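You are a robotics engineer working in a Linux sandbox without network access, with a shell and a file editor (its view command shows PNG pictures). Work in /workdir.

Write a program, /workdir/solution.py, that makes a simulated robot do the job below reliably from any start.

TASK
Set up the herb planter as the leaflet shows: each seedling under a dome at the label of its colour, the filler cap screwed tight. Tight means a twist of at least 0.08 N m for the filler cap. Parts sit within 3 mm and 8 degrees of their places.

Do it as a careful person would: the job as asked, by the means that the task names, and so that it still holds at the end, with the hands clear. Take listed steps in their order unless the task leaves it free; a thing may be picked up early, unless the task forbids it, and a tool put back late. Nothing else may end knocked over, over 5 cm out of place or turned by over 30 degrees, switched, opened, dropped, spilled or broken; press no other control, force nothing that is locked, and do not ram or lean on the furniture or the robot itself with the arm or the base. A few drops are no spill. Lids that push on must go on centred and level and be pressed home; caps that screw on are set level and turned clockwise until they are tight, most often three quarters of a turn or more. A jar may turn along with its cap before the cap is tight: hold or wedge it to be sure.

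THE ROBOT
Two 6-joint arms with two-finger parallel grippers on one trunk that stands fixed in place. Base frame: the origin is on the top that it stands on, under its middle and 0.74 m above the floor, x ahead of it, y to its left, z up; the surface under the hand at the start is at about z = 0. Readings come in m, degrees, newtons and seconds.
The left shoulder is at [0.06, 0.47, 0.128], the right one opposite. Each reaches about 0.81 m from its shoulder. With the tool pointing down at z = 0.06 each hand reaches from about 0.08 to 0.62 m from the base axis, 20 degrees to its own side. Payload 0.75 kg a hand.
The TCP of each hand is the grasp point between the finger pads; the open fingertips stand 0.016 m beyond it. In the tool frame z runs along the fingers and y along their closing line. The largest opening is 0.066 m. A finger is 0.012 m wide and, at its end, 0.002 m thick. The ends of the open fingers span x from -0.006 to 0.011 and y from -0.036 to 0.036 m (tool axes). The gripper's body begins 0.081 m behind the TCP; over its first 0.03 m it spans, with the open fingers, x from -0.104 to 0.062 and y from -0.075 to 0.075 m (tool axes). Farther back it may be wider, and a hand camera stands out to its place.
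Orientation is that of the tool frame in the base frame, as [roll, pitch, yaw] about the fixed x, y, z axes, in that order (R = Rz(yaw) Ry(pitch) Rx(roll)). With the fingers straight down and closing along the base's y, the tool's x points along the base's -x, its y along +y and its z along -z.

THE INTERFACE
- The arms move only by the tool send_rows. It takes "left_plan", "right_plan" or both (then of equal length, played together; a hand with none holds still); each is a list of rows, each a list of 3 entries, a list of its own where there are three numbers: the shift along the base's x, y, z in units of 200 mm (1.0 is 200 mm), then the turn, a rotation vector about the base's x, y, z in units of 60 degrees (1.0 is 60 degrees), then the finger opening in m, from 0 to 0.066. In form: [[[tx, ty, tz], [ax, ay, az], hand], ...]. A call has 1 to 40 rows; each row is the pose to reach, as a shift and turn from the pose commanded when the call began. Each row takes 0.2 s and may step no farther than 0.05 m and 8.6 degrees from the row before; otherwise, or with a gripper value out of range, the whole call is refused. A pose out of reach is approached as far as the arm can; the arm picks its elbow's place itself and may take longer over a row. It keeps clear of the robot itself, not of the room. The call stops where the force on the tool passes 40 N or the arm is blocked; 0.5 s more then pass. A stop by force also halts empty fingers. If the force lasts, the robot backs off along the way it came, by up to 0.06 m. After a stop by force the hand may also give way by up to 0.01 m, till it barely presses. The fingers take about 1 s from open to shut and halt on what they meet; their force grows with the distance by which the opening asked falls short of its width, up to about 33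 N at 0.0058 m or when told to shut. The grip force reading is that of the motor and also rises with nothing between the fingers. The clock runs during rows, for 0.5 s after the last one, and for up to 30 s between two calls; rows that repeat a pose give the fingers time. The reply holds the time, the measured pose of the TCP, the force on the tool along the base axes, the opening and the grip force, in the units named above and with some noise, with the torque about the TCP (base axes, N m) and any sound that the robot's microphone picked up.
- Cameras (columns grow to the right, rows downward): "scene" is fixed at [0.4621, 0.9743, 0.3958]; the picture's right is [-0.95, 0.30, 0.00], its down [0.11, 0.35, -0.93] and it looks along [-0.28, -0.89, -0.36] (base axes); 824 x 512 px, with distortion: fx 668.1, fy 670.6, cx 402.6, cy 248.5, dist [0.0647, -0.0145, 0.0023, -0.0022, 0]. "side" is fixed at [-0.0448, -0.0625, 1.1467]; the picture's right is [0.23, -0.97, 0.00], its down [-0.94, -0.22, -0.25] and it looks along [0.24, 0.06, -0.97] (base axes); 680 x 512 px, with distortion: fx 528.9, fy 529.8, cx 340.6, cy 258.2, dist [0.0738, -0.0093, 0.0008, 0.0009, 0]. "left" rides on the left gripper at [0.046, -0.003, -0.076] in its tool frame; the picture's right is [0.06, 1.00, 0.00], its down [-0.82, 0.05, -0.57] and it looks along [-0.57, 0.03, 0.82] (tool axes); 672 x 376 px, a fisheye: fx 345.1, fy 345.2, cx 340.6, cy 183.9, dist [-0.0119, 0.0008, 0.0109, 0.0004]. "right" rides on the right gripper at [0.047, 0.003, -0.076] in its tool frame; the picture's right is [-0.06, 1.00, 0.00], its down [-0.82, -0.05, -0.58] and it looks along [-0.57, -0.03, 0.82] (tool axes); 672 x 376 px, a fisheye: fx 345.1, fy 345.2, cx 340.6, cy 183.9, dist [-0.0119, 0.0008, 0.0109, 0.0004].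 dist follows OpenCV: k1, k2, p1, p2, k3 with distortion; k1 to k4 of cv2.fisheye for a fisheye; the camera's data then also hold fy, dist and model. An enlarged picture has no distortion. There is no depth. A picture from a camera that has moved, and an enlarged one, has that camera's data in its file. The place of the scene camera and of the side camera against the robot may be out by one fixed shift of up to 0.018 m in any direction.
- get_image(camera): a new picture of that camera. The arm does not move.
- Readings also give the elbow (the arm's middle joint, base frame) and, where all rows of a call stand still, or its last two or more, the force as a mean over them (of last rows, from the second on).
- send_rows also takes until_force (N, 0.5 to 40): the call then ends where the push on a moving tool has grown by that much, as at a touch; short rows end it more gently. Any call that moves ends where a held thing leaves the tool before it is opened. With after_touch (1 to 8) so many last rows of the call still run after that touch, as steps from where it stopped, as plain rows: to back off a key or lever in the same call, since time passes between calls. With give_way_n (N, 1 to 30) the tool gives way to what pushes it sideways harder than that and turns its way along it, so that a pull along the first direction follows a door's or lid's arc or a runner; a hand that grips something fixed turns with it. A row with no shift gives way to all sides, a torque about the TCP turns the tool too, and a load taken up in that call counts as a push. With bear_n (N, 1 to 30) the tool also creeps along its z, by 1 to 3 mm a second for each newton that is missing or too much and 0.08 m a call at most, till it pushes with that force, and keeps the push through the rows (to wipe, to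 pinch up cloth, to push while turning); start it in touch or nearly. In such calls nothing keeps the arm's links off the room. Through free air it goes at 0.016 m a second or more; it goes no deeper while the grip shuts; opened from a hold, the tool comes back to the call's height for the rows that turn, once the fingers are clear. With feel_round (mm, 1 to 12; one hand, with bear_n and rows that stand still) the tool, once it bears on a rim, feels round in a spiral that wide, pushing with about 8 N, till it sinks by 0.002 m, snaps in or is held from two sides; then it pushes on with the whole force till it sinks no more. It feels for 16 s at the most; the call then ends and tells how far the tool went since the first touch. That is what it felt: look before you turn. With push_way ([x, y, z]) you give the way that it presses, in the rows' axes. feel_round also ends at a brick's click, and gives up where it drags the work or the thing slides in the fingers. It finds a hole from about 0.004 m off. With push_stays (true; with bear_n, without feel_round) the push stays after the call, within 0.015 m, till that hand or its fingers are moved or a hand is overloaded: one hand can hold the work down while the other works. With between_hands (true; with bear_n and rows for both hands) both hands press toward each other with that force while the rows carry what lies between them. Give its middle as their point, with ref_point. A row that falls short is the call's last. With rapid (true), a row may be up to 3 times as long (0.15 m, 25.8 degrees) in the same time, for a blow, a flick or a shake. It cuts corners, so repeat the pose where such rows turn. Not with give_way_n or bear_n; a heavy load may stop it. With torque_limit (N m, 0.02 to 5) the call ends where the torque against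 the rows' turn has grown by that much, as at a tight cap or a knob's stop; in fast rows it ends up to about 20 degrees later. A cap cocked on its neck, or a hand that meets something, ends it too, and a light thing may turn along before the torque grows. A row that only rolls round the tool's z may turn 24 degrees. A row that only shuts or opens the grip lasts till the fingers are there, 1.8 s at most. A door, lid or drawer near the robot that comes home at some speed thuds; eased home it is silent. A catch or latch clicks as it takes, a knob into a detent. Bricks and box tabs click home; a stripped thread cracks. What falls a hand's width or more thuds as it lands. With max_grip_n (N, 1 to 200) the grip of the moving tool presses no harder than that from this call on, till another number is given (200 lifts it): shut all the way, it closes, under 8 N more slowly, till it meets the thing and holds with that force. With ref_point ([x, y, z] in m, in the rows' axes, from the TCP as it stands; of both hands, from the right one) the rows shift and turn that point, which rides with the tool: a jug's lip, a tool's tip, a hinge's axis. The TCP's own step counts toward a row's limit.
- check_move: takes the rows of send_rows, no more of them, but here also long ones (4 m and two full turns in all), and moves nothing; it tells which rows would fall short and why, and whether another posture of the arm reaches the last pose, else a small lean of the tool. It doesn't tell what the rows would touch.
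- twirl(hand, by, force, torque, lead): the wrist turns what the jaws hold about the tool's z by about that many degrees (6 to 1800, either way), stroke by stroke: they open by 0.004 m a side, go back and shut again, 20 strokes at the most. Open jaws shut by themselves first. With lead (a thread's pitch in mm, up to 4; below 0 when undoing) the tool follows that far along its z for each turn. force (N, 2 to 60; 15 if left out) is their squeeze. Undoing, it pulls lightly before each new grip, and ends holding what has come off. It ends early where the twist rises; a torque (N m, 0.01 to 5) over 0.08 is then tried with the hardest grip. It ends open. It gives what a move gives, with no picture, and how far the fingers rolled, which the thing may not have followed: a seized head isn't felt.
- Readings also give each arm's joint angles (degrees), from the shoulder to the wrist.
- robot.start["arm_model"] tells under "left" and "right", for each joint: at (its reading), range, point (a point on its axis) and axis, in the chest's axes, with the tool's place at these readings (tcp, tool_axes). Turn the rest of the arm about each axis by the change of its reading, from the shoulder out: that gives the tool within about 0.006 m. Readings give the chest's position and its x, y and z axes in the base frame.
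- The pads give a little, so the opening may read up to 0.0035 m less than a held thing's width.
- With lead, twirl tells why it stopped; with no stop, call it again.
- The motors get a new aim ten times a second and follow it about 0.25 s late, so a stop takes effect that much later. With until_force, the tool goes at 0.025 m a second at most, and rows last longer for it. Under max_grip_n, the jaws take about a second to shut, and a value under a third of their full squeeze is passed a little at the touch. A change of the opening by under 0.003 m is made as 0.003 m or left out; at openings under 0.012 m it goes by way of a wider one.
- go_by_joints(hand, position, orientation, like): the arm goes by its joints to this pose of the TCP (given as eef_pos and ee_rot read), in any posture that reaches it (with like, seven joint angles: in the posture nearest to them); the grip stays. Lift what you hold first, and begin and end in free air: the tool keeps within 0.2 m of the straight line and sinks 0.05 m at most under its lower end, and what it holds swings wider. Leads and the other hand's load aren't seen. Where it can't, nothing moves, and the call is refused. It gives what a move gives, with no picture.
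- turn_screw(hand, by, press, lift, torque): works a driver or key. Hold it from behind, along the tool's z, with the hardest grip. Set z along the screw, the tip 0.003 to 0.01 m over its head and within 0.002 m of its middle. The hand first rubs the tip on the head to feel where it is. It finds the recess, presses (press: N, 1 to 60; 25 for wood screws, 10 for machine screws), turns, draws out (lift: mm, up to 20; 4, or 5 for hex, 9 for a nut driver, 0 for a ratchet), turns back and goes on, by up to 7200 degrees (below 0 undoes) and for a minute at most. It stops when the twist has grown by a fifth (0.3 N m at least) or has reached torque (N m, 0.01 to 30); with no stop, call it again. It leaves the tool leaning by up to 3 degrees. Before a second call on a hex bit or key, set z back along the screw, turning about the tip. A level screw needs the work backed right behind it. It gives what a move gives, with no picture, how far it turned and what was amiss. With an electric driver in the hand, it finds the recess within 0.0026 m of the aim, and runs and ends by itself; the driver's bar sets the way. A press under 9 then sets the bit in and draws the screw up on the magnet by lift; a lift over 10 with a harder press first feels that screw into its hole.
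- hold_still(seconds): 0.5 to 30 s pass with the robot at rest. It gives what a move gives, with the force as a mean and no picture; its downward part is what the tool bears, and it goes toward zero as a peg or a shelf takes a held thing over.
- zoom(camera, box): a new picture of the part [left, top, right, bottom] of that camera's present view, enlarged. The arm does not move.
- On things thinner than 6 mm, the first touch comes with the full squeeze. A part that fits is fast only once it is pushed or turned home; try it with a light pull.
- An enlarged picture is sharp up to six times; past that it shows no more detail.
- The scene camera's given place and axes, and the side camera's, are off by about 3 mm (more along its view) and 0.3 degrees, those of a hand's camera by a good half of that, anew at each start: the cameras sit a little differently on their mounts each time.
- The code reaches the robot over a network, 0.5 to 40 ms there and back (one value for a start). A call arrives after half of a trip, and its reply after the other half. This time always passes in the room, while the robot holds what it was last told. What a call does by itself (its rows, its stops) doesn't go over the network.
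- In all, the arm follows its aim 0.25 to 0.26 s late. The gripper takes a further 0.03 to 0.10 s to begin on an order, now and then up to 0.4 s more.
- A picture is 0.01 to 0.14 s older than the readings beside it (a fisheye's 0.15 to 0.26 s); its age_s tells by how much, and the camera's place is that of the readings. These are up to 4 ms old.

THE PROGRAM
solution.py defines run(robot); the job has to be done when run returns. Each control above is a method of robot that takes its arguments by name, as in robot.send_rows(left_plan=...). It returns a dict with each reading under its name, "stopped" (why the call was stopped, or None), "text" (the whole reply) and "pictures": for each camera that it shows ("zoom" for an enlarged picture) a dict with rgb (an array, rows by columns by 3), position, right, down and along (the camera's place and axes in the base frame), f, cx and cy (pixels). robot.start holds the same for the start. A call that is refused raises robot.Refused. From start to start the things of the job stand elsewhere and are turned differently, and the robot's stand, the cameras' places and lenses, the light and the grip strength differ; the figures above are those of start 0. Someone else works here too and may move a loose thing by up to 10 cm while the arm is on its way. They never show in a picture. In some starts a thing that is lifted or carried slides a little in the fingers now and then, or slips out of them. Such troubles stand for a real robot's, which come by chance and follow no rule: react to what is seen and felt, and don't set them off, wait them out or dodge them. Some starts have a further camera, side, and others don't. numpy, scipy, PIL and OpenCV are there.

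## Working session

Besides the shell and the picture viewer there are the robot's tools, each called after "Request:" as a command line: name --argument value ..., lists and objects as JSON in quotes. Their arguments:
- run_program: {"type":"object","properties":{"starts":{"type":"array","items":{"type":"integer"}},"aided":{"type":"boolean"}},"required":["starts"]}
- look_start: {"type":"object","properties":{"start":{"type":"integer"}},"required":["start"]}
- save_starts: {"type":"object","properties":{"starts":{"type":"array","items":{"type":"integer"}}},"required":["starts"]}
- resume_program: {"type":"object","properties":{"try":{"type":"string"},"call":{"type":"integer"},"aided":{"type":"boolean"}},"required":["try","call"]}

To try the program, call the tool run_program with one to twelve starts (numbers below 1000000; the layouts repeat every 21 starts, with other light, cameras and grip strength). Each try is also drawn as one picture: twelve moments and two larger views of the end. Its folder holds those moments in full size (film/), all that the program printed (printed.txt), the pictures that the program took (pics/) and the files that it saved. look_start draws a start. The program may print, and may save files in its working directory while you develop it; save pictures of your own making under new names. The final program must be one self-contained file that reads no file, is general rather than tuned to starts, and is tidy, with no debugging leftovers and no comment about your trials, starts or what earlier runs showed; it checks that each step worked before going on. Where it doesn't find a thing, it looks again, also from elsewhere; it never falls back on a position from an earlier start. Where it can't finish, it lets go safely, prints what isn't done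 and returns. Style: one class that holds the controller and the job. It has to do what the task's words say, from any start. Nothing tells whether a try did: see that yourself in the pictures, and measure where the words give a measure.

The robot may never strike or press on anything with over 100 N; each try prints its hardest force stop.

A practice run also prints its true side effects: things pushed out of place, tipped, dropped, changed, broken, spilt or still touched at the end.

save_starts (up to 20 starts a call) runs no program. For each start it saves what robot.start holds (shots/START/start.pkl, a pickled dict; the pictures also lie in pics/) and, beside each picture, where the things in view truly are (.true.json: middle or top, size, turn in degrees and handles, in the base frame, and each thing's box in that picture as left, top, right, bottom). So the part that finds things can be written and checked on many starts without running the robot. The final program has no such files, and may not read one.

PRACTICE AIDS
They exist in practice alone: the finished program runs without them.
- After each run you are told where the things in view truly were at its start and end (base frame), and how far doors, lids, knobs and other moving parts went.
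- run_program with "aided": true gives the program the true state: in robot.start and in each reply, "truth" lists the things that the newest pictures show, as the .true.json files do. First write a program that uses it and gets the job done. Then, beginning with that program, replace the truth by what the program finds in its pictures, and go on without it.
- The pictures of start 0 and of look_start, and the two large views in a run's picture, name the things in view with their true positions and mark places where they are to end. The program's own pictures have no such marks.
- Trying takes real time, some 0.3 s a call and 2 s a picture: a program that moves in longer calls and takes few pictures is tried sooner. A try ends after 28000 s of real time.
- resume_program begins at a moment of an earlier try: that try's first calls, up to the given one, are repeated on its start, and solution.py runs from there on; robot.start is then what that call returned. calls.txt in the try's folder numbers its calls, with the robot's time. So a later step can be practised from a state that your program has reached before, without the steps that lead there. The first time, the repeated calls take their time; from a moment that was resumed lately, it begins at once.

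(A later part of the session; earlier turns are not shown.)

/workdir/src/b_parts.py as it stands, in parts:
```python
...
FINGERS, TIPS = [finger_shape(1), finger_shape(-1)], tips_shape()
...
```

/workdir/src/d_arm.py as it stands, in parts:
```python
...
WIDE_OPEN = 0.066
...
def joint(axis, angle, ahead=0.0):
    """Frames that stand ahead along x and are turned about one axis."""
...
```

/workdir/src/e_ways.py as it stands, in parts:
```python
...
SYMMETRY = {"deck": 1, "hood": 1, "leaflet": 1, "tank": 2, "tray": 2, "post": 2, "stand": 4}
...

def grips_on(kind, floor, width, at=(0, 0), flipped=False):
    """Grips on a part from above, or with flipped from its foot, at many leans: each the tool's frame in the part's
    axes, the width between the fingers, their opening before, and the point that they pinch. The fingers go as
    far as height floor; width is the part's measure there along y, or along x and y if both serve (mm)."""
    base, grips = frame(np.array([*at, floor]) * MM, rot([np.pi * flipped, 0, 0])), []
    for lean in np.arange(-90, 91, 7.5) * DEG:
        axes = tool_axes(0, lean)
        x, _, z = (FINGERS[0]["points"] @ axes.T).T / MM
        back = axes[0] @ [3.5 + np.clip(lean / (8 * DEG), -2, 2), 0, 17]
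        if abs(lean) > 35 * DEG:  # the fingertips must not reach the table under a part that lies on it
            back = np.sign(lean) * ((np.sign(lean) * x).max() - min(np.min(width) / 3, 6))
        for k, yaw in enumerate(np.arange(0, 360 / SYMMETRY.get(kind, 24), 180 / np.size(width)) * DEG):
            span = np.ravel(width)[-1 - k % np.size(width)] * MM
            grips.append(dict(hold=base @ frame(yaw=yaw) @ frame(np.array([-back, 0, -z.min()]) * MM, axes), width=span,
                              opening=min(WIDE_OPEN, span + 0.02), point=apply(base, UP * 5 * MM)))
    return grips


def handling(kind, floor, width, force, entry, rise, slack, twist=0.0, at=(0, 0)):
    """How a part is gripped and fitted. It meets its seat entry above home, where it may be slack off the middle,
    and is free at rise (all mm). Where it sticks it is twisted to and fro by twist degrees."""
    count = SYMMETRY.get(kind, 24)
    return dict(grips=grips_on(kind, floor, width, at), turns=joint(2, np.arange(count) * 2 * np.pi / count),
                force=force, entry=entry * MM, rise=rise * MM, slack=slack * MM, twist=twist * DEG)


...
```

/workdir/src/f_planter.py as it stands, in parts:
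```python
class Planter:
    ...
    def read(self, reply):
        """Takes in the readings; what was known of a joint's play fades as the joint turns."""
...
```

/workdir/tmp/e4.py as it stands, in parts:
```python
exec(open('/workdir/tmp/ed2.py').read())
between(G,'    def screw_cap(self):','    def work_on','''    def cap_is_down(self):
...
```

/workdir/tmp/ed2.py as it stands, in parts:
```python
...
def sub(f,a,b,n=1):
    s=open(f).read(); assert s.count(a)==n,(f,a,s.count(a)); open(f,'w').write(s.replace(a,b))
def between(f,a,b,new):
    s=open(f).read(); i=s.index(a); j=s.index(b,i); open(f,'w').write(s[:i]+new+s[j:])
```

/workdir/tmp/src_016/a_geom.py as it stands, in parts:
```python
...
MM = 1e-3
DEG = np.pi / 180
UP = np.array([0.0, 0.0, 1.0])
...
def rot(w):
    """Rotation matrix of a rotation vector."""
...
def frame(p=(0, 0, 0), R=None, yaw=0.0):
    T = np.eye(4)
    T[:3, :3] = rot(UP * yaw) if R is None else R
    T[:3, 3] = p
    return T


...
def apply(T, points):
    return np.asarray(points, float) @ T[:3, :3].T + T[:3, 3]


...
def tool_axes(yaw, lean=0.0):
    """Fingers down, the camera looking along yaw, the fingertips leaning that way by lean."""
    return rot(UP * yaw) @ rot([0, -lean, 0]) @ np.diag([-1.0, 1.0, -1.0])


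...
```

```bash
cd /workdir; tail -c +20001 src/g_job.py
```

```text
l_for(self, name, parent, pose):
        """The tool's frame that brings the held part to a pose in its parent's axes."""
        return self.place(parent) @ pose @ inv(self.nodes[name]["pose"])

    def hover(self, hand, name, parent, pose, sideways, upward):
        """Holds a part with its foot that near a pose in its parent's axes."""
        self.settle(hand, self.tool_for(name, parent, pose), sideways, upward, self.nodes[name]["pose"][:3, 3])

    def bring_over(self, hand, name, parent, home, careful):
        """Brings the held part right over its seat, looking with both hands till its place there is sure."""
        how = self.nodes[name]["how"]
        entry = 0 if parent == "table" else how["entry"]
        self.make_way(hand)
        self.travel(hand, self.posture(hand, self.tool_for(name, parent, moved(home, UP * how["rise"]))))
        self.loosen(name, self.slip(name) / (6 if careful else 30))
        if self.line_up(self.look(hand), name, parent) is False:
            self.watch(hand, name, parent)
            self.make_way(hand)
        self.hover(hand, name, parent, moved(home, UP * (entry + 0.009)), 3 * MM, 3 * MM)
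        sure = self.line_up(self.look(hand), name, parent) and not careful
        for looks in range(3 if parent != "table" else int(name == "post")):
            doubt, bearing = self.doubt(parent, name)
            if sure and doubt < how["slack"] * (0.4, 0.55, 0.7)[looks]:
                break
            sure = self.watch(hand, name, parent, bearing + np.pi / 2) or sure
        if parent != "table" and self.doubt(parent, name)[0] > 1.3 * how["slack"]:
            raise RuntimeError(f"the {name} cannot be lined up with its seat")
        self.hover(hand, name, parent, moved(home, UP * (entry + 0.003)), how["slack"] / 2, 1.5 * MM)

    def wiggle(self, hand, name, parent, pose, size):
        """Presses the held part toward a pose while circling round it and twisting."""
        how, turn = self.nodes[name]["how"], np.linspace(0, 4 * np.pi, 21)
        poses = [pose @ frame(swell * how["slack"] * np.array([np.cos(a), np.sin(a), 0]),
                              yaw=swell * how["twist"] * np.sin(1.5 * a))
                 for a, swell in zip(turn, size * np.sqrt(np.abs(np.sin(turn / 4))))]
        self.follow(hand, self.posture(hand, self.tool_for(name, parent, np.array(poses))), free=False)

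    def lower(self, hand, name, parent, home):
        """Lowers the held part step by step, working it about where it hangs back; True if it gets home."""
        entry = 0 if parent == "table" else self.nodes[name]["how"]["entry"]
        for height in np.linspace(entry + 0.003, -0.003, int(entry / 0.009 + 2.6))[1:]:
            self.steer(hand, self.tool_for(name, parent, moved(home, UP * height)), free=False)
            for size in (0.9, 1.8, 0):
                behind = motion(self.place(parent) @ home, self.place(name))[2] - max(height, -0.001)
                if behind < (0.0038 if height > 0 else 0.0025) or not size or not entry:
                    break
                self.wiggle(hand, name, parent, moved(home, UP * height), size)
            if behind > 0.005:
                return False
        return True

    def put(self, hand, name, parent, home, careful=False):
        """Sets the held part down at frame home in its parent's axes."""
        node, how = self.nodes[name], self.nodes[name]["how"]
        cost, turn = self.grip_costs(hand, name, (self.place(parent) @ home)[None], True)
        if not np.isfinite(cost[0, 0]):
            raise RuntimeError(f"the {name} cannot be set down from this grip")
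        self.turn_frame(name, -heading(how["turns"][turn[0, 0]]))
        node["ends"][1:] = [(parent, home)]
        self.bring_over(hand, name, parent, home, careful)
        if not self.lower(hand, name, parent, home):
            self.steer(hand, self.tool_for(name, parent, moved(home, UP * how["rise"])), free=False)
            raise RuntimeError(f"the {name} does not go home")
        self.let_go(hand, name, parent, home)

    def let_go(self, hand, name, parent, home):
        """Leaves the held part at frame home in its parent's axes."""
        node = self.nodes[name]
        self.grip(hand, node["grip"]["opening"])
        self.arms[hand]["holds"] = None
        if parent == "table":
            cov = centred(spread((2, 2, 0.2), (0.15, 0.15, 1.5)), (0, 0, 0), home[:3, :3].T)
            self.add(name, parent, home, cov, node["kind"])
        else:
            self.attach(name, parent)
            self.loosen(name, spread((1, 1, 2), (2, 2, 1 if node["kind"] in SYMMETRY else 0.01)))
            play = [0.8 * MM, 0.8 * MM, 2 * MM] + [1 * DEG] * 3
            self.constrain(parent, name, np.eye(6), motion(node["pose"], home), play)
            self.loosen(self.root(parent), SHOVE / 40)
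            if parent == "post":
                self.loosen(parent, SWAY)
        self.withdraw(hand, name)

    def withdraw(self, hand, name):
        """Lifts the open hand off a part and looks how that stands."""
        self.steer(hand, self.above(name, self.place(hand), 0.022))
        self.grip(hand, WIDE_OPEN)
        view, top = self.look(hand), apply(self.place(name), UP * self.nodes[name]["shape"]["high"][2])
        self.review(view, [name])
        if not (self.track(view, name, self.nudge(name))
                or self.track(self.look(hand, top, 0.07), name, self.nudge(name))):
            raise self.lose(name)

    def put_aside(self, hand):
        """Sets what a hand holds down on a free spot of the table."""
        name = self.arms[hand]["holds"]
        spots = self.free_spots(name)
        cost = self.grip_costs(hand, name, spots, False)[0][:, 0]
        spots = spots[np.argsort(cost + 3 * np.linalg.norm(spots[:, :3, 3] - self.place(name)[:3, 3], axis=1))[:40]]
        cost = self.grip_costs(hand, name, spots, True)[0][:, 0]
        if not np.isfinite(cost.min()):
            raise RuntimeError(f"no spot to put the {name} down")
        self.put(hand, name, "table", spots[cost.argmin()])

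    def dropped(self, hand):
        """Notes that a part has left the fingers; it is sought first where it came from or was to go, if it was
        over one of these, or else on the table below."""
        name, self.arms[hand]["holds"] = self.arms[hand]["holds"], None
        node, T = self.nodes[name], self.place(name)
        near = [(parent, pose) for parent, pose in node["ends"]
                if np.linalg.norm((self.place(parent) @ pose - T)[:2, 3]) < 0.012]
        parent, pose = (near or [("table", frame([*T[:2, 3], 0], yaw=heading(T)))])[0]
        cov = spread((2, 2, 1), (0.5, 0.5, 2 if node["kind"] in SYMMETRY else 0.01))
        self.add(name, parent, pose, cov, node["kind"])
        self.lose(name)

    def recover(self):
        """Brings both hands into free air after a step went wrong; a part that is all but seated is left there."""
        for hand, arm in self.arms.items():
            if name := arm["holds"]:
                self.grip(hand, 0)
                parent, home = self.nodes[name]["ends"][-1]
                off = motion(self.place(parent) @ home, self.place(name))
                if arm["width"] < self.nodes[name]["grip"]["width"] - 0.005:
                    self.dropped(hand)
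                elif np.linalg.norm(off[:2]) < 3 * MM and abs(off[2]) < 7 * MM:
                    self.let_go(hand, name, parent, home)
            if not arm["holds"] and arm["opening"] == 0:
                self.grip(hand, min(arm["width"] + 0.02, WIDE_OPEN))
            if self.room(hand, arm["q"]).min() < 0.012:
                self.steer(hand, moved(self.place(hand), UP * 0.04), free=False)

    def attempt(self, action, *arguments):
        """Does something; if that goes wrong, tells why, gets clear and returns None."""
        try:
            return action(*arguments)
        except (RuntimeError, ValueError) as trouble:
            self.tell(trouble)
        for arm in self.arms.values():
            arm["mishaps"].append(arm["tool"])
        for _ in range(3):
            try:
                return self.recover()
            except (RuntimeError, ValueError) as trouble:
                self.tell(trouble)

    def tell(self, trouble):
        if str(trouble) != self.trouble:
            print(trouble)
        self.trouble = str(trouble)

    # -------------------------------------------------------------- the job

    def steps(self):
        """Each part with what it goes on and its frame there, in the leaflet's order."""
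        yield "float", "tank", seat(STEM_HOLE, 8)
        yield "deck", "tank", seat((0, 0), 64)
        yield "cap", "deck", seat(NECK, 18.5)
        for k in range(3):
            yield f"cup {k + 1}", "deck", seat(HOLES[k], -22)
        for k in range(3):
            yield (self.labels or HERBS)[k], f"cup {k + 1}", seat((0, 0), 4)
        for k in range(3):
            yield f"dome {k + 1}", f"cup {k + 1}", seat((0, 0), 39)
        yield "post", "deck", seat(SOCKET, 15)
        yield "hood", "post", seat((0, 0), 134)

    def seated(self, name, parent, home):
        if name not in self.things() or self.nodes[name]["parent"] != parent:
            return False
        pose, corners = self.nodes[name]["pose"], self.nodes[name]["shape"]["corners"]
        off, proud = motion(home, pose), (apply(pose, corners) - apply(home, corners))[:, 2].max()
        turn = np.linalg.norm(off[3:]) if name in SYMMETRY else tilt(pose)
        return np.linalg.norm([*off[:2], max(off[2], 0)]) < 2.6 * MM and proud < 2.9 * MM and turn < 5 * DEG

    def install(self, name, parent, home, tries):
        """Takes a part to its seat, or to a spot on the table from where that can be reached."""
        goal = self.place(parent) @ home
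        for hand in HANDS:
            if self.arms[hand]["holds"]:
                if tries % 5 and np.isfinite(self.grip_costs(hand, name, goal[None], True)[0][0, 0]):
                    return self.put(hand, name, parent, home, careful=True)
                return self.put_aside(hand)
        way = self.plan(name, goal)
        if not np.isfinite(way["cost"]):
            raise RuntimeError(f"no way to bring the {name} to its place")
        self.pick(way["hand"], name, way["grip"])
        self.put(way["hand"], name, *((parent, home) if way["spot"] is None else ("table", way["spot"])))

    def plan_stroke(self):
        """The hand, and its frame on the cap, from which it can turn farthest clockwise; with that angle."""
        yaws = -np.arange(72) * 10 * DEG
        holds = joint(2, yaws) @ frame([0, 0, 0.02], tool_axes(0))
        options = []
        for hand in HANDS:
            q = self.posture(hand, self.place("cap") @ holds)
            others = self.standing(["cap", "deck", "tank"]) + self.fixtures
            room = headroom(carried(self.place("cap") @ holds, hand_points(0.05)), others)
            cost = strain(q) + crowding(room, 5 * MM, 20 * MM) + self.shyness(hand, q)
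            for first in range(36):
                able = (cost[first:] < 1.5) & (q[first:, 5] >= q[first, 5]) & (yaws[first] - yaws[first:] < 5.5)
                count = np.argmin(able)
                options.append((min(count, 25) - 10 * cost[first], hand, holds[first], (count - 1) * 10 * DEG))
        return max(options, key=lambda option: option[0])[1:]

    def cap_is_down(self):
        return self.nodes["cap"]["pose"][2, 3] < 15.6 * MM

    def twist(self, hand, angle):
        """Turns the gripped cap by up to that angle. True if it stands the twist twice at one place, or if it is
        down on the deck already and the fingers slide on it."""
        arm, stop = self.arms[hand], -np.inf
        start, width = arm["q"], arm["width"]
        sink = self.posture(hand, moved(self.place(hand), -UP * MM)) - start

        def turn(further, **options):
            """Rolls the hand on by these angles, pressing a little and following the thread."""
            turns = arm["q"][5] - start[5] + np.array(further)[:, None] * DEG
            path = start + sink * (1 + CAP_PITCH * turns / (2 * np.pi)) + turns * np.eye(6)[5]
            return self.follow(hand, path, free=False, **options)["stopped"]

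        for _ in range(16):
            turned, sliding = arm["q"][5] - start[5], arm["width"] < width - 2 * MM
            if self.cap_is_down() and (sliding or turned > 120 * DEG):
                return True
            if sliding or angle - turned < 9 * DEG:
                break
            if not turn(np.arange(3, min(52, (angle - turned) / DEG), 3), torque_limit=TIGHT):
                turn([-1.5])
            elif arm["q"][5] - stop > 8 * DEG:
                stop = arm["q"][5]
            else:
                turn([-1.5])
                turn(np.arange(2, 13, 2), torque_limit=1.6 * TIGHT)
                return True
        return False

    def screw_cap(self):
        """One stroke on the cap; True if it is then tight."""
        hand, hold, angle = self.plan_stroke()
        if angle < 30 * DEG:
            raise RuntimeError("no room to turn the cap")
        grip = dict(HANDLING["cap"]["grips"][0], hold=hold)
        self.close_on(hand, "cap", grip)
        self.loosen("cap", spread((0.5, 0.5, 2), (1, 1, 0.01)))
        self.loosen("tank", SHOVE / 4)
        tight = self.twist(hand, angle)
        self.grip(hand, grip["opening"])
        self.withdraw(hand, "cap")
        return tight and self.cap_is_down()

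    def work_on(self, name, parent, home, tries):
        """One try at a step; True once it is done."""
        self.find_missing([name, parent] + ["sleeve"] * (name == "float"))
        if not self.seated(name, parent, home):
            self.install(name, parent, home, tries)
        if not self.seated(name, parent, home):
            return False
        if name == "cap":
            return self.screw_cap()
        self.constrain(parent, name, np.eye(6)[2:3], motion(self.nodes[name]["pose"], home)[2:3], [0.3 * MM])
        return True

    def finish(self, name, parent, home):
        """Works at one step till it is done, making good what goes wrong; False if it cannot be done."""
        self.refuted.clear()
        for arm in self.arms.values():
            arm["mishaps"].clear()
        if any(self.attempt(self.work_on, name, parent, home, tries) for tries in range(14)):
            self.done.append(name)
        return name in self.done

    def remaining(self):
        return [(name, parent, home) for name, parent, home in self.steps() if name not in self.done]

    def look_over(self, hand):
        """Looks at the finished planter; a part that has left its place is to be done again."""
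        self.make_way(hand)
        self.review(self.inspect(hand, apply(self.place("deck"), UP * 0.06), 0.34, 45 * DEG, about=self.things()))
        for name in self.gone & set(self.done):
            self.tell(self.lose(name))

    def run(self):
        self.survey()
        for _ in range(2 * len(self.remaining())):
            if not self.remaining():
                for hand in HANDS:
                    self.attempt(self.look_over, hand)
            if not self.remaining() or not self.finish(*self.remaining()[0]):
                break
        for hand in HANDS * 3:
            if self.arms[hand]["holds"]:
                self.attempt(self.put_aside, hand)
        for hand in HANDS:
            self.attempt(self.make_way, hand)
        left = [name for name, _, _ in self.remaining()]
        print("Not done: " + ", ".join(left) if left else "The planter is set up.")


def run(robot):
    Planter(robot).run()
```

```bash
cd /workdir; cat dev.py; cat exp/rp.py; cat exp/fallen.py; cat show.sh; cat tmp/ed2.py
```

```text
# ================================================================== development wrapper (not in the final program)
import pickle, time, traceback, os, base64, zlib
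np.set_printoptions(precision=2, suppress=True, linewidth=220, floatmode='fixed', sign=' ')
KIND={'planter tank':'tank','planter deck':'deck','level float':'float','planting cup':'cup','basil seedling':'green','shiso seedling':'purple','chive seedling':'yellow','seedling dome':'dome','lamp post':'post','lamp hood':'hood','filler cap':'cap','post holder':'stand','seedling holder':'tray'}
def truthT(t):
    T=frame([t['centre'][0],t['centre'][1],t['foot_top_z'][0]],yaw=t['yaw']*DEG)
    return T@frame([0,.0295,0]) if t['name']=='lamp hood' else T
RESUME=None
UNTIL=None
SABOTAGE={}
class Dev(Planter):
    def __init__(s,robot):
        s.n=0; s.t0=time.time(); s.f=open('dev.txt','w'); s.logf=open('log.pkl','wb'); s.truth=robot.start.get('truth') or []; s.time=0; s.im=None
        s.seen=[dict(t) for t in s.truth]; os.makedirs('v',exist_ok=True); s.keep('start',{},robot.start); s.resumed=bool(RESUME)
        if RESUME:
            s.__dict__.update(pickle.loads(zlib.decompress(base64.b64decode(RESUME)))); s.robot=robot; s.resumed=True
            robot.start=dict(robot.start,pictures=s.lenses); s.shapes=dict(SHAPES,deck=deck_shape(s.labels or ()))
            for n,v in s.nodes.items(): v['shape']=s.shapes.get(n.split()[0]); v['how']=HANDLING.get(n.split()[0])
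            s.fixtures=[(MAST,np.eye(4))]+[(ARM_BASE,frame(a['shoulder'][:3,3]*[1,1,0])) for a in s.arms.values()]
        else:
            s.lenses={h:dict(robot.start['pictures'][h],rgb=np.zeros(robot.start['pictures'][h]['rgb'].shape[:2],bool)) for h in HANDS}; super().__init__(robot)
    def keep(s,control,args,r):
        pickle.dump(dict(r,control=control,args=args,n=s.n,pictures={c:dict(p) for c,p in r.get('pictures',{}).items() if control in('start','get_image','zoom')}),s.logf); s.logf.flush()
    def note(s,*a):
        print('%4d %5.0f %5.0f'%(s.n,s.time,time.time()-s.t0),*[('%.4f'%x if isinstance(x,float) else x) for x in a],file=s.f,flush=True)
    def call(s,control,**a):
        s.n+=1
        try: r=super().call(control,**a)
        except RuntimeError: s.n-=1; raise
        s.keep(control,a,r); s.time=r.get('t',s.time)
        if 'truth' in r: s.truth=r['truth']
        extra=[l for l in r['text'].split('\n') if l and 'joints allow' not in l and not l.startswith(('left_','right_','chest','t:'))]
        if control=='send_rows' and (r.get('stopped') or extra): s.note('REPLY',r.get('stopped'),extra)
        return r
    def flush_view(s):
        if s.im is not None: cv2.imwrite(s.im[0],s.im[1],[cv2.IMWRITE_JPEG_QUALITY,85])
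        s.im=None
    def look(s,hand,*a,**k):
        s.flush_view(); v=super().look(hand,*a,**k); sc=2 if v['blur']==1 else 1
        s.im=['v/%04d.jpg'%s.n,cv2.resize(np.clip(v['rgb'][...,::-1]*1.2,0,255).astype(np.uint8),None,fx=sc,fy=sc,interpolation=cv2.INTER_CUBIC),sc]
        cv2.putText(s.im[1],'%d %s'%(s.n,hand),(5,20),0,.7,(0,255,255),2); s.note('look',hand,'zoom' if sc==1 else '','tcp',s.place(hand)[:3,3]*1e3); return v
    def measure(s,view,name,leeway):
        r=super().measure(view,name,leeway); s.fits.append(r); return r
    fits=[]
    def true_of(s,name):
        kind=name.split()[0]; c=[t for t in s.truth if KIND.get(t['name'])==kind]
        if c: mid=apply(s.place(name),SHAPES[kind]['middle']); return min(c,key=lambda t:np.linalg.norm(mid-t['centre']))
    def true_error(s,name):
        kind=name.split()[0]; T=s.place(name); t=s.true_of(name)
        if not t: return ''
        e=(apply(T,SHAPES[kind]['middle'])-t['centre'])/MM
        return 'err %s tilt %.1f/%s'%(e,tilt(T)/DEG,t['tilt'])+(' yaw %.1f'%(wrap(heading(T)-t['yaw']*DEG,2*np.pi/SYMMETRY[kind])/DEG) if kind in SYMMETRY else '')
    def track(s,view,name,leeway=None):
        s.fits=[]; ok=super().track(view,name,leeway); rs=[r for r in s.fits if r]
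        if rs:
            r=rs[-1] if len(rs)>1 and rs[-1]['share']>rs[0]['share']+.08 else rs[0]; sc=s.im[2] if s.im else 1
            for u,q,e in zip(project(view['lens'],apply(r['pose'],r['edges']['P'])),r['quality'],r['residual']) if s.im else ():
                cv2.circle(s.im[1],tuple(int(x) for x in np.round(((u+.5)*sc-.5)*8)),7,(0,255,0) if q>.25 and abs(e)<1.2*view['blur'] else (0,0,255) if q>.25 else (255,0,255),-1,shift=3)
            s.note('   ',name.ljust(7),ok,'sh %.2f len %3d shown %.2f chi %4.1f'%(r['share'],r['length'],r['shown'],r['surprise']),'d',r['d'][:3]/MM,r['d'][3:]/DEG,s.true_error(name))
        elif leeway is not None: s.note('   ',name.ljust(7),ok)
        return ok
    def search(s,view,name):
        super().search(view,name)
        if name in s.things(): s.note('FOUND',name,s.place(name)[:3,3]/MM,s.true_error(name))
    def search_fallen(s,view,name):
        t=time.time(); s.note('FALLEN?',name); super().search_fallen(view,name)
        if name in s.things(): s.note('FOUND fallen',name,s.place(name)[:3,3]/MM,s.true_error(name))
    def pick(s,hand,name,hold):
        super().pick(hand,name,hold); rng=s.__dict__.setdefault('rng',np.random.default_rng(int(abs(s.arms['left']['mount'][:3].sum())*1e7)))
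        if name not in s.__dict__.setdefault('spoilt',[]) and rng.random()<SABOTAGE.get(name.split()[0],0):
            s.spoilt.append(name); T=s.place(hand); w=rng.standard_normal(3)*[1,1,0]; goal=s.place('tank')[:3,3]; d=(goal-T[:3,3])*[1,1,0]
            shift=unit(d)*rng.choice([0,.03,.06,np.linalg.norm(d)],p=[.25,.3,.3,.15])+UP*rng.uniform(.01,.05)
            if np.linalg.norm(shift)>.1: shift[2]=max(0,.13-s.place(name)[2,3])
            q=s.posture(hand,frame(T[:3,3]+shift,rot(unit(w)*rng.uniform(10,28)*DEG)@T[:3,:3]))
            if np.isfinite(strain(q)) and s.room(hand,q).min()>.004:
                s.travel(hand,q); s.note('SABOTAGE',name,s.place(name)[:3,3]/MM,'tilt %.0f'%(tilt(s.place(name))/DEG)); s.grip(hand,WIDE_OPEN); s.arms[hand]['opening']=0.
                raise RuntimeError('sabotage')
    def steer(s,hand,goal,free=True):
        super().steer(hand,goal,free); m=(goal-s.place(hand))[:3,3]; s.note('steer',hand,'free' if free else 'touch','miss',m/MM,'rot',motion(s.place(hand),goal)[3:]/DEG,'z %.1f'%(goal[2,3]/MM))
    def twist(s,hand,angle):
        q=s.arms[hand]['q'][5]; ok=super().twist(hand,angle); s.note('screw',(s.arms[hand]['q'][5]-q)/DEG,angle/DEG,ok,'z %.1f'%(s.nodes['cap']['pose'][2,3]/MM)); return ok
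    def wiggle(s,hand,name,*a):
        s.note('WIGGLE',name,a[-1]); super().wiggle(hand,name,*a)
    def lower(s,hand,name,parent,home):
        s.note('OVER',name,parent,motion(s.place(parent)@home,s.place(name))/np.r_[[MM]*3,[DEG]*3],s.true_error(name),'|',s.true_error(parent) if parent!='table' else ''); return super().lower(hand,name,parent,home)
    def dropped(s,hand):
        name=s.arms[hand]['holds']; s.note('DROPPED',name,s.place(name)[:3,3]/MM); super().dropped(hand); s.note('DROPPED to',s.nodes[name]['parent'])
    def travel(s,hand,goal):
        super().travel(hand,goal); s.note('travel',hand,'miss',(goal-s.arms[hand]['q'])/DEG,'q',s.arms[hand]['q']/DEG)
    def grip(s,hand,opening,**k):
        super().grip(hand,opening,**k); s.note('grip',hand,float(opening),'width %.1f'%(s.arms[hand]['width']/MM))
    def doubt(s,a,b):
        d=super().doubt(a,b); s.note('doubt',a,b,'%.2f'%(d[0]/MM)); return d
    def plan(s,name,goal):
        w=super().plan(name,goal); s.note('PLAN',name,w['hand'],'lean %.0f'%(np.arcsin(w['grip']['hold'][2,0])/DEG),'w %.0f z %.0f'%(w['grip']['width']/MM,w['grip']['point'][2]/MM),'cost %.1f'%w['cost'],None if w['spot'] is None else (w['spot'][:2,3].round(2).tolist(),round(tilt(w['spot'])/DEG))); return w
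    def attempt(s,action,*a):
        def logged(*a):
            try: return action(*a)
            except RuntimeError as e: s.note('TROUBLE',e); raise
            except ValueError: s.note('TROUBLE BUG',traceback.format_exc()[-700:].replace('\n',' | ')); raise
        return super().attempt(logged,*a)
    def state(s):
        for h,a in s.arms.items(): s.note(h,'offsets',a['error'][:6]/DEG,'base',(s.place(h+' base')[:3,3]-a['shoulder'][:3,3])/MM,'mount',motion(a['mount'],s.nodes[h+' camera']['pose'])[:3]/MM)
        for name in s.things():
            s.note('  =',name.ljust(7),s.nodes[name]['parent'].ljust(7),s.nodes[name]['pose'][:3,3]/MM,'yaw %.1f'%(heading(s.nodes[name]['pose'])/DEG),s.true_error(name) if name not in('leaflet','sleeve') else '')
    def save(s,tag):
        keep={k:v for k,v in s.__dict__.items() if k not in('robot','f','logf','im','fits','t0','shapes','fixtures')}
        keep['nodes']={k:dict(v,shape=None) for k,v in s.nodes.items()}
        pickle.dump(keep,open('state_%04d.pkl'%s.n,'wb')); s.note('STATE',tag,s.n)
    def survey(s):
        if not s.resumed: super().survey(); s.state(); s.note('MISSING',s.missing())
    def finish(s,name,parent,home):
        s.save('before '+name); ok=super().finish(name,parent,home)
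        s.note('DONE' if ok else 'FAILED',name,*((motion(home,s.nodes[name]['pose'])[:3]/MM,motion(home,s.nodes[name]['pose'])[3:]/DEG,s.true_of(name)) if name in s.nodes else ()))
        if name==UNTIL: raise SystemExit
        if not ok and SABOTAGE and name!='deck': s.__dict__.setdefault('skipped',[]).append(name); return True
        return ok
    def remaining(s):
        sk=s.__dict__.get('skipped',[]); return [x for x in super().remaining() if x[0] not in sk and x[1] not in sk]
    def run(s):
        try: super().run()
        except SystemExit: pass
        except Exception:
            s.note(traceback.format_exc()); print(traceback.format_exc()[-600:])
        finally:
            s.flush_view(); s.state(); print('calls',s.n,'real %.0f'%(time.time()-s.t0))
def run(robot):
    Dev(robot).run()
# passive replay helpers:  P,log=load('010',9[,state]);  for n,view in views(P,log,a,b): ...
import sys,pickle,glob,os
exec(''.join(open(f).read() for f in sorted(glob.glob('/workdir/src/[a-z]_*.py'))))
np.set_printoptions(precision=2,suppress=True,linewidth=200)
def readlog(run,k):
    f=open(f'/workdir/runs/{run}_start{k}/log.pkl','rb'); out=[]
    while True:
        try: out.append(pickle.load(f))
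        except EOFError: return out
class Fake:
    def __init__(s,start): s.start=start
class Rp(Planter):
    def call(s,control,**a): return s.pending
def load(run,k,n=None):
    log=readlog(run,k); P=Rp(Fake(log[0]))
    if n is not None:
        fs=[f for f in sorted(glob.glob(f'/workdir/runs/{run}_start{k}/state_*.pkl')) if int(f[-8:-4])<=n]
        P.__dict__.update(pickle.load(open(fs[-1],'rb'))); P.shapes=dict(SHAPES,deck=deck_shape(P.labels or ()))
        for name,v in P.nodes.items(): v['shape']=P.shapes.get(name.split()[0])
    else: P.n=0; P.add("leaflet", "table", frame([0.5, 0, 0], yaw=-np.pi / 2), spread(0.01, 0.01), "leaflet"); P.nodes["leaflet"]["length"]=0
    return P,log
def views(P,log,upto):
    for r in log:
        if P.n<r['n']<=upto:
            if 'left_eef_pos' in r: P.read(r)
            elif r['control'] in('get_image','zoom'):
                P.pending=r; P.truth=r.get('truth'); h=r['args']['camera']
                yield r['n'],(P.look(h) if r['control']=='get_image' else P.look(h,np.array([.3,0,0])))
    P.n=upto
def overlay(view,found,pad=25,size=330,label=''):
    uv=project(view['lens'],apply(found['pose'],found['edges']['P'])); c=(uv.min(0)+uv.max(0))/2; h=(uv.max(0)-uv.min(0)).max()/2+pad; z=size/(2*h)
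    M=np.array([[z,0,size/2-c[0]*z],[0,z,size/2-c[1]*z]]); im=cv2.warpAffine(np.clip(view['rgb'][...,::-1]*1.15,0,255).astype(np.uint8),M,(size,size),flags=cv2.INTER_CUBIC)
    for u,q,e in zip(uv*z+M[:,2],found['quality'],found['residual']):
        cv2.circle(im,tuple(int(x) for x in np.round(u*8)),8,(0,255,0) if q>.25 and abs(e)<1.2*view['blur'] else (0,0,255) if q>.25 else (255,0,255),-1,shift=3)
    cv2.putText(im,label+' %.2f/%d'%(found['share'],found['length']),(3,15),0,.5,(0,255,255),1); return im
def sheet(ims,cols,name='/workdir/tmp/m.jpg'):
    ims=list(ims)
    while len(ims)%cols: ims.append(ims[0]*0)
    cv2.imwrite(name,np.vstack([np.hstack(ims[i:i+cols]) for i in range(0,len(ims),cols)]),[cv2.IMWRITE_JPEG_QUALITY,88])
# fallen.py RUN START NAME from to : offline fallen search on recorded wide views
exec(open('/workdir/exp/rp.py').read())
import time
run,k,name,a,b=sys.argv[1:6]; a,b=int(a),int(b); kind=name.split()[0]
word={'dome':'dome','cup':'planting cup','post':'lamp post','float':'float','cap':'cap'}.get(kind,'seedling')
P,log=load(run,k,a); P.refuted=[]
for x in P.arms.values(): x['mishaps']=[]; x['holds']=None
for n,v in P.nodes.items(): v['how']=HANDLING.get(n.split()[0])
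def stop(*a,**k): raise StopIteration
P.inspect=stop; ims=[]; last=None
if len(sys.argv)>6: last=frame(np.array(eval(sys.argv[6]))*MM)
P.nodes[name].update(kind=None); pose=P.nodes[name]['pose'] if last is None else last
for n,v in views(P,log,b):
    if n<a or v['blur']>1: continue
    P.nodes[name].update(kind=None,pose=pose,parent='table'); P.review(v); t=time.time()
    tr=[(u['centre'],u['tilt']) for u in P.truth or [] if word in u['name'] and u['tilt']>9]
    try: P.search_fallen(v,name); print(n,'none',tr,'%.0fs'%(time.time()-t))
    except StopIteration:
        T=P.place(name); f=P.measure(v,name,spread(.4,.3)); print(n,apply(T,SHAPES[kind]['middle']).round(3)/MM,'tilt %.0f'%(tilt(T)/DEG),f and 'sh %.2f len %d'%(f['share'],f['length']),tr,'%.0fs'%(time.time()-t))
        if f: ims.append(overlay(v,f,label=str(n),size=250))
if ims: sheet(ims,min(6,len(ims)),'/workdir/tmp/m_%s.jpg'%k)
#!/bin/bash
# show.sh RUN START from to [grep]
awk -v a=$3 -v b=$4 '$1>=a && $1<=b' runs/$1_start$2/dev.txt | grep -E "${5:-.}" | sed -E 's/\[ +/[/g; s/ +/ /g' | cut -c1-${W:-170}
import os; os.chdir('/workdir/src')
A='a_geom.py'; B='b_parts.py'; C='c_vision.py'; D='d_arm.py'; E='e_ways.py'; F='f_planter.py'; G='g_job.py'; DEV='../dev.py'
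def sub(f,a,b,n=1):
    s=open(f).read(); assert s.count(a)==n,(f,a,s.count(a)); open(f,'w').write(s.replace(a,b))
def between(f,a,b,new):
    s=open(f).read(); i=s.index(a); j=s.index(b,i); open(f,'w').write(s[:i]+new+s[j:])
```

```bash
cd /workdir; for k in 99 100 102 105; do echo "== $k"; W=200 ./show.sh 022 $k 0 9999 'SABOTAGE|FOUND fallen|TROUBLE|FAILED|PLAN (post|float)' | awk '{k=$4" "$5" "$6" "$7" "$8" "$9" "$10; if(!(k in s)||$4=="SABOTAGE"){print}; s[k]++}' | tail -14; done
```

```text
== 99
 51 177 243 PLAN float right lean 38 w 8 z 74 cost 2.2 None
 89 281 396 TROUBLE the fingers met something at the deck
 99 315 463 SABOTAGE deck [213.81 62.22 144.95] tilt 22
 100 316 465 TROUBLE sabotage
 112 357 502 FOUND fallen deck [211.19 66.39 67.27] err [0.15 -2.08 3.46] tilt 1.3/1 yaw -0.2
 327 873 1058 SABOTAGE yellow [285.92 279.81 110.65] tilt 22
 338 901 1088 FOUND fallen yellow [284.72 279.40 1.42] err [1.44 -1.66 0.92] tilt 0.4/0
 423 1089 1283 PLAN post right lean 22 w 12 z 137 cost 1.1 None
 435 1125 1308 SABOTAGE post [442.66 -189.19 93.04] tilt 23
 447 1168 1367 TROUBLE the post is not where it was
 455 1206 1474 FOUND fallen post [447.62 -159.88 20.77] err [7.06 3.73 -22.65] tilt 93.9/90 yaw 79.2
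 455 1206 1511 PLAN post left lean 90 w 12 z 137 cost inf None
 455 1206 1511 TROUBLE no way to bring the post to its place
 455 1206 1801 FAILED post [447.62 -203.88 5.77] [96.02 7.65 38.13] {'name': 'lamp post', 'centre': [0.48, -0.233, 0.038], 'size': [0.02, 0.012, 0.16], 'yaw': -51.0, 'tilt': 90, 'foot_top_z': [0.028, 
== 100
 63 218 290 TROUBLE sabotage
 74 250 357 FOUND fallen float [293.15 -268.17 14.66] err [0.96 -2.69 0.63] tilt 96.5/97
 74 250 373 PLAN float left lean 90 w 8 z 74 cost inf None
 74 250 373 TROUBLE no way to bring the float to its place
 74 250 436 FAILED float [169.15 -307.17 6.66] [73.11 -73.78 -62.95] {'name': 'level float', 'centre': [0.248, -0.267, 0.009], 'size': [0.024, 0.024, 0.089], 'yaw': -88.0, 'tilt': 97, 'foot_top_z': [-
 213 642 821 SABOTAGE cup 2 [72.80 116.46 68.94] tilt 25
 228 688 890 FOUND fallen cup 2 [71.00 115.69 17.98] err [5.26 -0.34 1.37] tilt 72.1/72
 415 1154 1383 PLAN post right lean 0 w 20 z 137 cost 0.1 None
 425 1179 1407 SABOTAGE post [449.50 -471.68 76.90] tilt 13
 442 1238 1515 TROUBLE the post is not where it was
 459 1306 1683 FOUND fallen post [257.39 -470.73 4.90] err [0.76 -4.82 -1.63] tilt 90.4/90 yaw 4.5
 459 1306 1707 PLAN post left lean 90 w 12 z 137 cost inf None
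 459 1306 1707 TROUBLE no way to bring the post to its place
 459 1306 1845 FAILED post [257.39 -514.73 -10.10] [114.38 -30.50 115.70] {'name': 'lamp post', 'centre': [0.329, -0.5, 0.006], 'size': [0.02, 0.012, 0.16], 'yaw': 65.0, 'tilt': 90, 'foot_top_z': [0.0
== 102
 55 198 271 PLAN float right lean 15 w 8 z 74 cost 0.6 None
 93 297 383 SABOTAGE deck [403.67 -53.57 74.33] tilt 20
 94 298 384 TROUBLE sabotage
 104 324 432 FOUND fallen deck [404.68 -50.33 -0.22] err [-0.30 -4.33 2.98] tilt 0.1/0 yaw -0.4
 209 593 723 TROUBLE the cup 1 is not where it was
 402 1061 1226 PLAN post right lean 0 w 12 z 137 cost 0.1 None
 413 1094 1250 SABOTAGE post [397.62 -423.07 97.37] tilt 13
 424 1130 1311 FOUND fallen post [552.14 -266.08 -3.31] err [3.45 2.95 -2.82] tilt 85.3/90 yaw 11.5
 424 1130 1341 PLAN post left lean 90 w 12 z 137 cost inf None
 424 1130 1341 TROUBLE no way to bring the post to its place
 424 1130 1742 FAILED post [552.14 -310.08 -18.31] [44.24 -73.56 18.69] {'name': 'lamp post', 'centre': [0.49, -0.323, 0.006], 'size': [0.02, 0.012, 0.16], 'yaw': 134.0, 'tilt': 90, 'foot_top_z': [0.0
== 105
 64 222 276 TROUBLE sabotage
 76 265 330 FOUND fallen float [566.36 -267.70 13.98] err [6.94 5.34 0.03] tilt 96.4/97
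 76 265 360 PLAN float right lean -82 w 8 z 39 cost 8.6 ([0.38, -0.27], 97)
 93 304 410 PLAN float right lean 52 w 8 z 74 cost 4.7 None
 102 341 439 TROUBLE the right arm was stopped: stopped in row 40 (right hand): the held thing left the tool; the commanded pose is now the measured one
 112 370 494 FOUND fallen float [291.06 -79.71 0.83] err [2.10 1.30 0.33] tilt 0.1/0
 112 370 496 PLAN float right lean 0 w 8 z 74 cost 0.1 None
 143 446 569 SABOTAGE deck [365.59 64.73 53.51] tilt 14
 154 475 602 FOUND fallen deck [372.25 65.33 0.02] err [2.24 2.30 3.22] tilt 0.1/0 yaw 0.4
 388 1038 1190 SABOTAGE yellow [290.10 441.58 87.18] tilt 22
 401 1072 1234 FOUND fallen yellow [241.47 497.56 14.18] err [-0.87 0.13 1.12] tilt 81.4/82
 402 1082 1245 TROUBLE the left arm was stopped: out of reach
 414 1130 1363 FAILED yellow [241.47 497.56 10.18] [69.49 -51.12 -59.90] {'name': 'chive seedling', 'centre': [0.205, 0.486, 0.019], 'size': [0.038, 0.038, 0.08], 'yaw': 103.0, 'tilt': 82, 'foot_top_z
 480 1294 1576 PLAN post right lean 30 w 12 z 137 cost 1.6 None
```

```bash
cd /workdir; cp -r src tmp/src_022; cat exp/lyingtest.py; W=220 ./show.sh 022 105 395 414 'PLAN|TROUBLE|REPLY|travel' | head -12
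```

```text
import sys,os
args=sys.argv[1:]; __name__='x'
exec(open('/workdir/exp/plantest.py').read())
rng=np.random.default_rng(1)
for k in map(int,args):
    P=world(k); out=[]; t0=time.time()
    jobs=[('float','tank',seat(STEM_HOLE,4)),('deck','tank',seat((0,0),64)),('cap','deck',seat(NECK,17))]
    jobs+=[('cup %d'%(i+1),'deck',seat(HOLES[i],-22)) for i in range(3)]+[(HERBS[i],'cup %d'%(i+1),seat((0,0),3)) for i in range(3)]
    jobs+=[('dome %d'%(i+1),'cup %d'%(i+1),seat((0,0),39)) for i in range(3)]+[('post','deck',seat(SOCKET,14)),('hood','post',seat((0,0),134))]
    for name,parent,home in jobs:
        kind=name.split()[0]
        if name not in P.nodes or parent not in P.nodes: continue
        goal=P.place(parent)@home; start=P.place(name)
        if kind in os.environ.get('K',' '.join(FALLS)).split() and name not in('cup 1','cup 3','dome 1','dome 3','green','yellow'):
            for _ in range(200):
                p=start[:3,3]+(goal-start)[:3,3]*rng.uniform(0,.5)+rng.standard_normal(3)*.04; p[2]=0
                T=frame(p,yaw=rng.uniform(0,7))@resting(kind,FALLS[kind][-1],360)[-rng.integers(2)]
                if clearance(apply(T,SHAPES[kind]['points']),P.bulk(name))>.003: break
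            P.add(name,'table',T,spread(1,1),kind); txt=[]
            for leg in range(5):
                w=P.plan(name,goal); txt.append('%.1f'%w['cost']+('' if w['spot'] is None else 'L' if tilt(w['spot'])>.3 else 'U'))
                if w['spot'] is None: break
                P.add(name,'table',w['spot'],spread(1,1),kind)
            out.append(kind+' '+'>'.join(txt)+' %d'%round(np.arcsin(w['grip']['hold'][2,0])/DEG))
        P.add(name,parent,home,spread(1,1),kind)
    print(k,' | '.join(out),'%.0fs'%(time.time()-t0),flush=True)
 396 1067 1223 travel left miss [0.39 -0.17 0.11 -0.01 -0.10 0.22] q [-37.01 -47.00 124.65 4.68 102.97 -94.69]
 399 1072 1231 travel left miss [-0.01 0.11 -0.12 0.11 0.15 0.32] q [-8.81 -24.51 111.69 1.17 97.32 -158.03]
 401 1072 1240 PLAN yellow left lean 82 w 38 z 51 cost 7.2 ([0.53, 0.3], 82)
 402 1082 1245 REPLY None ["left hand out of reach, approached as far as the arm can: row 24 (row 24: the arm would meet the robot's body; short by 0.006 m and 4.0 degrees)"]
 402 1082 1245 TROUBLE the left arm was stopped: out of reach
 402 1082 1258 PLAN yellow left lean 82 w 38 z 51 cost 7.7 ([0.53, 0.3], 82)
 403 1086 1260 REPLY None ["left hand out of reach, approached as far as the arm can: row 2 (row 2: the arm would meet the robot's body; short by 0.006 m and 3.0 degrees)"]
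 403 1086 1260 TROUBLE the left arm was stopped: out of reach
 403 1086 1265 PLAN yellow left lean 82 w 38 z 51 cost 8.3 ([0.53, 0.3], 82)
 404 1091 1267 REPLY None ["left hand out of reach, approached as far as the arm can: row 2 (row 2: the arm would meet the robot's body; short by 0.006 m and 3.0 degrees)"]
 404 1091 1267 TROUBLE the left arm was stopped: out of reach
 404 1091 1272 PLAN yellow left lean 82 w 38 z 51 cost 8.9 ([0.53, 0.3], 82)
```

```bash
cd /workdir; cat > tmp/e1.py <<'EOF'
exec(open('/workdir/tmp/ed2.py').read())
between(E,'def grips_on(','def handling(','''def grips_on(kind, floor, width, at=(0, 0), flipped=False, steepest=90):
    """Grips on a part from above, or with flipped from its foot, at many leans: each the tool's frame in the part's
    axes, the width between the fingers, their opening before, and the point that they pinch. The fingers' ends go
    as far as height floor; width is the part's measure there along y, or along x and y if both serve (mm)."""
    base, grips = frame(np.array([*at, floor]) * MM, rot([np.pi * flipped, 0, 0])), []
    end = FINGERS[0]["points"][FINGERS[0]["points"][:, 2] > -6 * MM]
    for lean in np.arange(-steepest, steepest + 1, 7.5) * DEG:
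        axes = tool_axes(0, lean)
        x, _, z = (end @ axes.T).T / MM
        back = axes[0] @ [3.5 + np.clip(lean / (8 * DEG), -2, 2), 0, 17]
        if abs(lean) > 35 * DEG:  # the fingertips must not reach the table under a part that lies on it
            back = np.sign(lean) * ((np.sign(lean) * x).max() - min(np.min(width) / 3, 6))
        for k, yaw in enumerate(np.arange(0, 360 / SYMMETRY.get(kind, 24), 180 / np.size(width)) * DEG):
            span = np.ravel(width)[-1 - k % np.size(width)] * MM
            grips.append(dict(hold=base @ frame(yaw=yaw) @ frame(np.array([-back, 0, -z.min()]) * MM, axes), width=span,
                              opening=min(WIDE_OPEN, span + 0.02), point=apply(base, UP * 5 * MM)))
    return grips


''')
sub(E,'''    count = SYMMETRY.get(kind, 24)
    return dict(grips=grips_on(kind, floor, width, at), turns=joint(2, np.arange(count) * 2 * np.pi / count),
                force=force, entry=entry * MM, rise=rise * MM, slack=slack * MM, twist=twist * DEG)''',
'''    count = SYMMETRY.get(kind, 24)
    return dict(grips=grips_on(kind, floor, width, at, steepest=67.5), turns=joint(2, np.arange(count) * 2 * np.pi / count),
                force=force, entry=entry * MM, rise=rise * MM, slack=slack * MM, twist=twist * DEG)''')
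EOF
cat exp/plantest.py | head -40; grep -h 'PLAN' runs/0{15,16,17,22}_start*/dev.txt | awk '{k=$5; if(k=="cup"||k=="dome"){l=$9}else{l=$8}; if(l<0)l=-l; print k,l}' | sort | uniq -c | awk '$3>=52' | tr '\n' ';'
```

```text
import sys,pickle,json,time,glob
exec(''.join(open(f).read() for f in sorted(glob.glob('/workdir/src/[a-g]_*.py'))))
np.set_printoptions(precision=2,suppress=True,linewidth=200)
KIND={'planter tank':'tank','planter deck':'deck','level float':'float','planting cup':'cup','basil seedling':'green','shiso seedling':'purple','chive seedling':'yellow','seedling dome':'dome','lamp post':'post','lamp hood':'hood','filler cap':'cap','post holder':'stand','seedling holder':'tray'}
def truthT(t):
    T=frame([t['centre'][0],t['centre'][1],t['foot_top_z'][0]],yaw=t['yaw']*DEG)
    return T@frame([0,.0295,0]) if t['name']=='lamp hood' else T
def all_truth(k):
    out=[]
    for f in sorted(glob.glob(f'/workdir/shots/{k}/pics/*.true.json')):
        for t in json.load(open(f))['things']:
            if t['name'] in KIND and not any(u['name']==t['name'] and np.allclose(u['centre'],t['centre'],atol=.003) for u in out): out.append(t)
    return out
class Fake:
    def __init__(s,k): s.start=pickle.load(open(f'/workdir/shots/{k}/start.pkl','rb'))
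def world(k):
    P=Planter(Fake(k)); n={}
    for t in all_truth(k):
        kind=KIND[t['name']]; n[kind]=n.get(kind,0)+1
        P.add(kind+(' %d'%n[kind] if kind in('cup','dome') else ''),'table',truthT(t),spread(1,1),kind)
    D=P.place('deck'); far=apply(D,SHAPES['deck']['corners'])[:,0].max()
    lf=pickle.load(open('/workdir/exp/leaf.pkl','rb'))[k]
    P.add('leaflet','table',frame([lf[1],lf[2],0],yaw=lf[3]),spread(1,1),'leaflet'); P.floor=0
    return P
if __name__=='__main__':
  for k in map(int,sys.argv[1:]):
    P=world(k); out=[]; t0=time.time()
    jobs=[('float','tank',seat(STEM_HOLE,4)),('deck','tank',seat((0,0),64)),('cap','deck',seat(NECK,17))]
    jobs+=[('cup %d'%(i+1),'deck',seat(HOLES[i],-22)) for i in range(3)]+[(HERBS[i],'cup %d'%(i+1),seat((0,0),3)) for i in range(3)]
    jobs+=[('dome %d'%(i+1),'cup %d'%(i+1),seat((0,0),39)) for i in range(3)]+[('post','deck',seat(SOCKET,14)),('hood','post',seat((0,0),134))]
    for name,parent,st in jobs:
        if name not in P.nodes or parent not in P.nodes: out.append(name+' ?'); continue
        txt=name+':'
        for leg in range(3):
            w=P.plan(name,P.place(parent)@st); how=HANDLING[P.nodes[name]['kind']]
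            if not np.isfinite(w['cost']): txt+=' NONE'; break
            txt+=' %s%+d%s(%.1f)'%(w['hand'][0],np.arcsin(w['grip']['hold'][2,0])/DEG,'x' if name=='hood' and abs(w['grip']['hold'][0,1])>.5 else '',w['cost'])
            if w['spot'] is None: break
            txt+='@%.2f,%.2f'%tuple(w['spot'][:2,3])+(',%d'%(heading(w['spot'])/DEG) if name in SYMMETRY else ''); P.nodes[name]['pose']=w['spot']
        P.add(name,parent,st,spread(1,1),P.nodes[name]['kind']); out+=[txt]*bool('@' in txt or 'NONE' in txt or w['cost']>1.5 or name=='hood')
      3 cup 52;      1 cup 60;      3 cup 82;     25 cup 90;      2 dome 52;     11 dome 75;      3 float 52;      2 float 60;     26 float 75;      1 float 82;     13 float 90;      1 green 52;      1 green 60;     42 hood 75;      1 post 52;     34 post 75;     39 post 90;      2 yellow 52;     15 yellow 75;     13 yellow 82;
```

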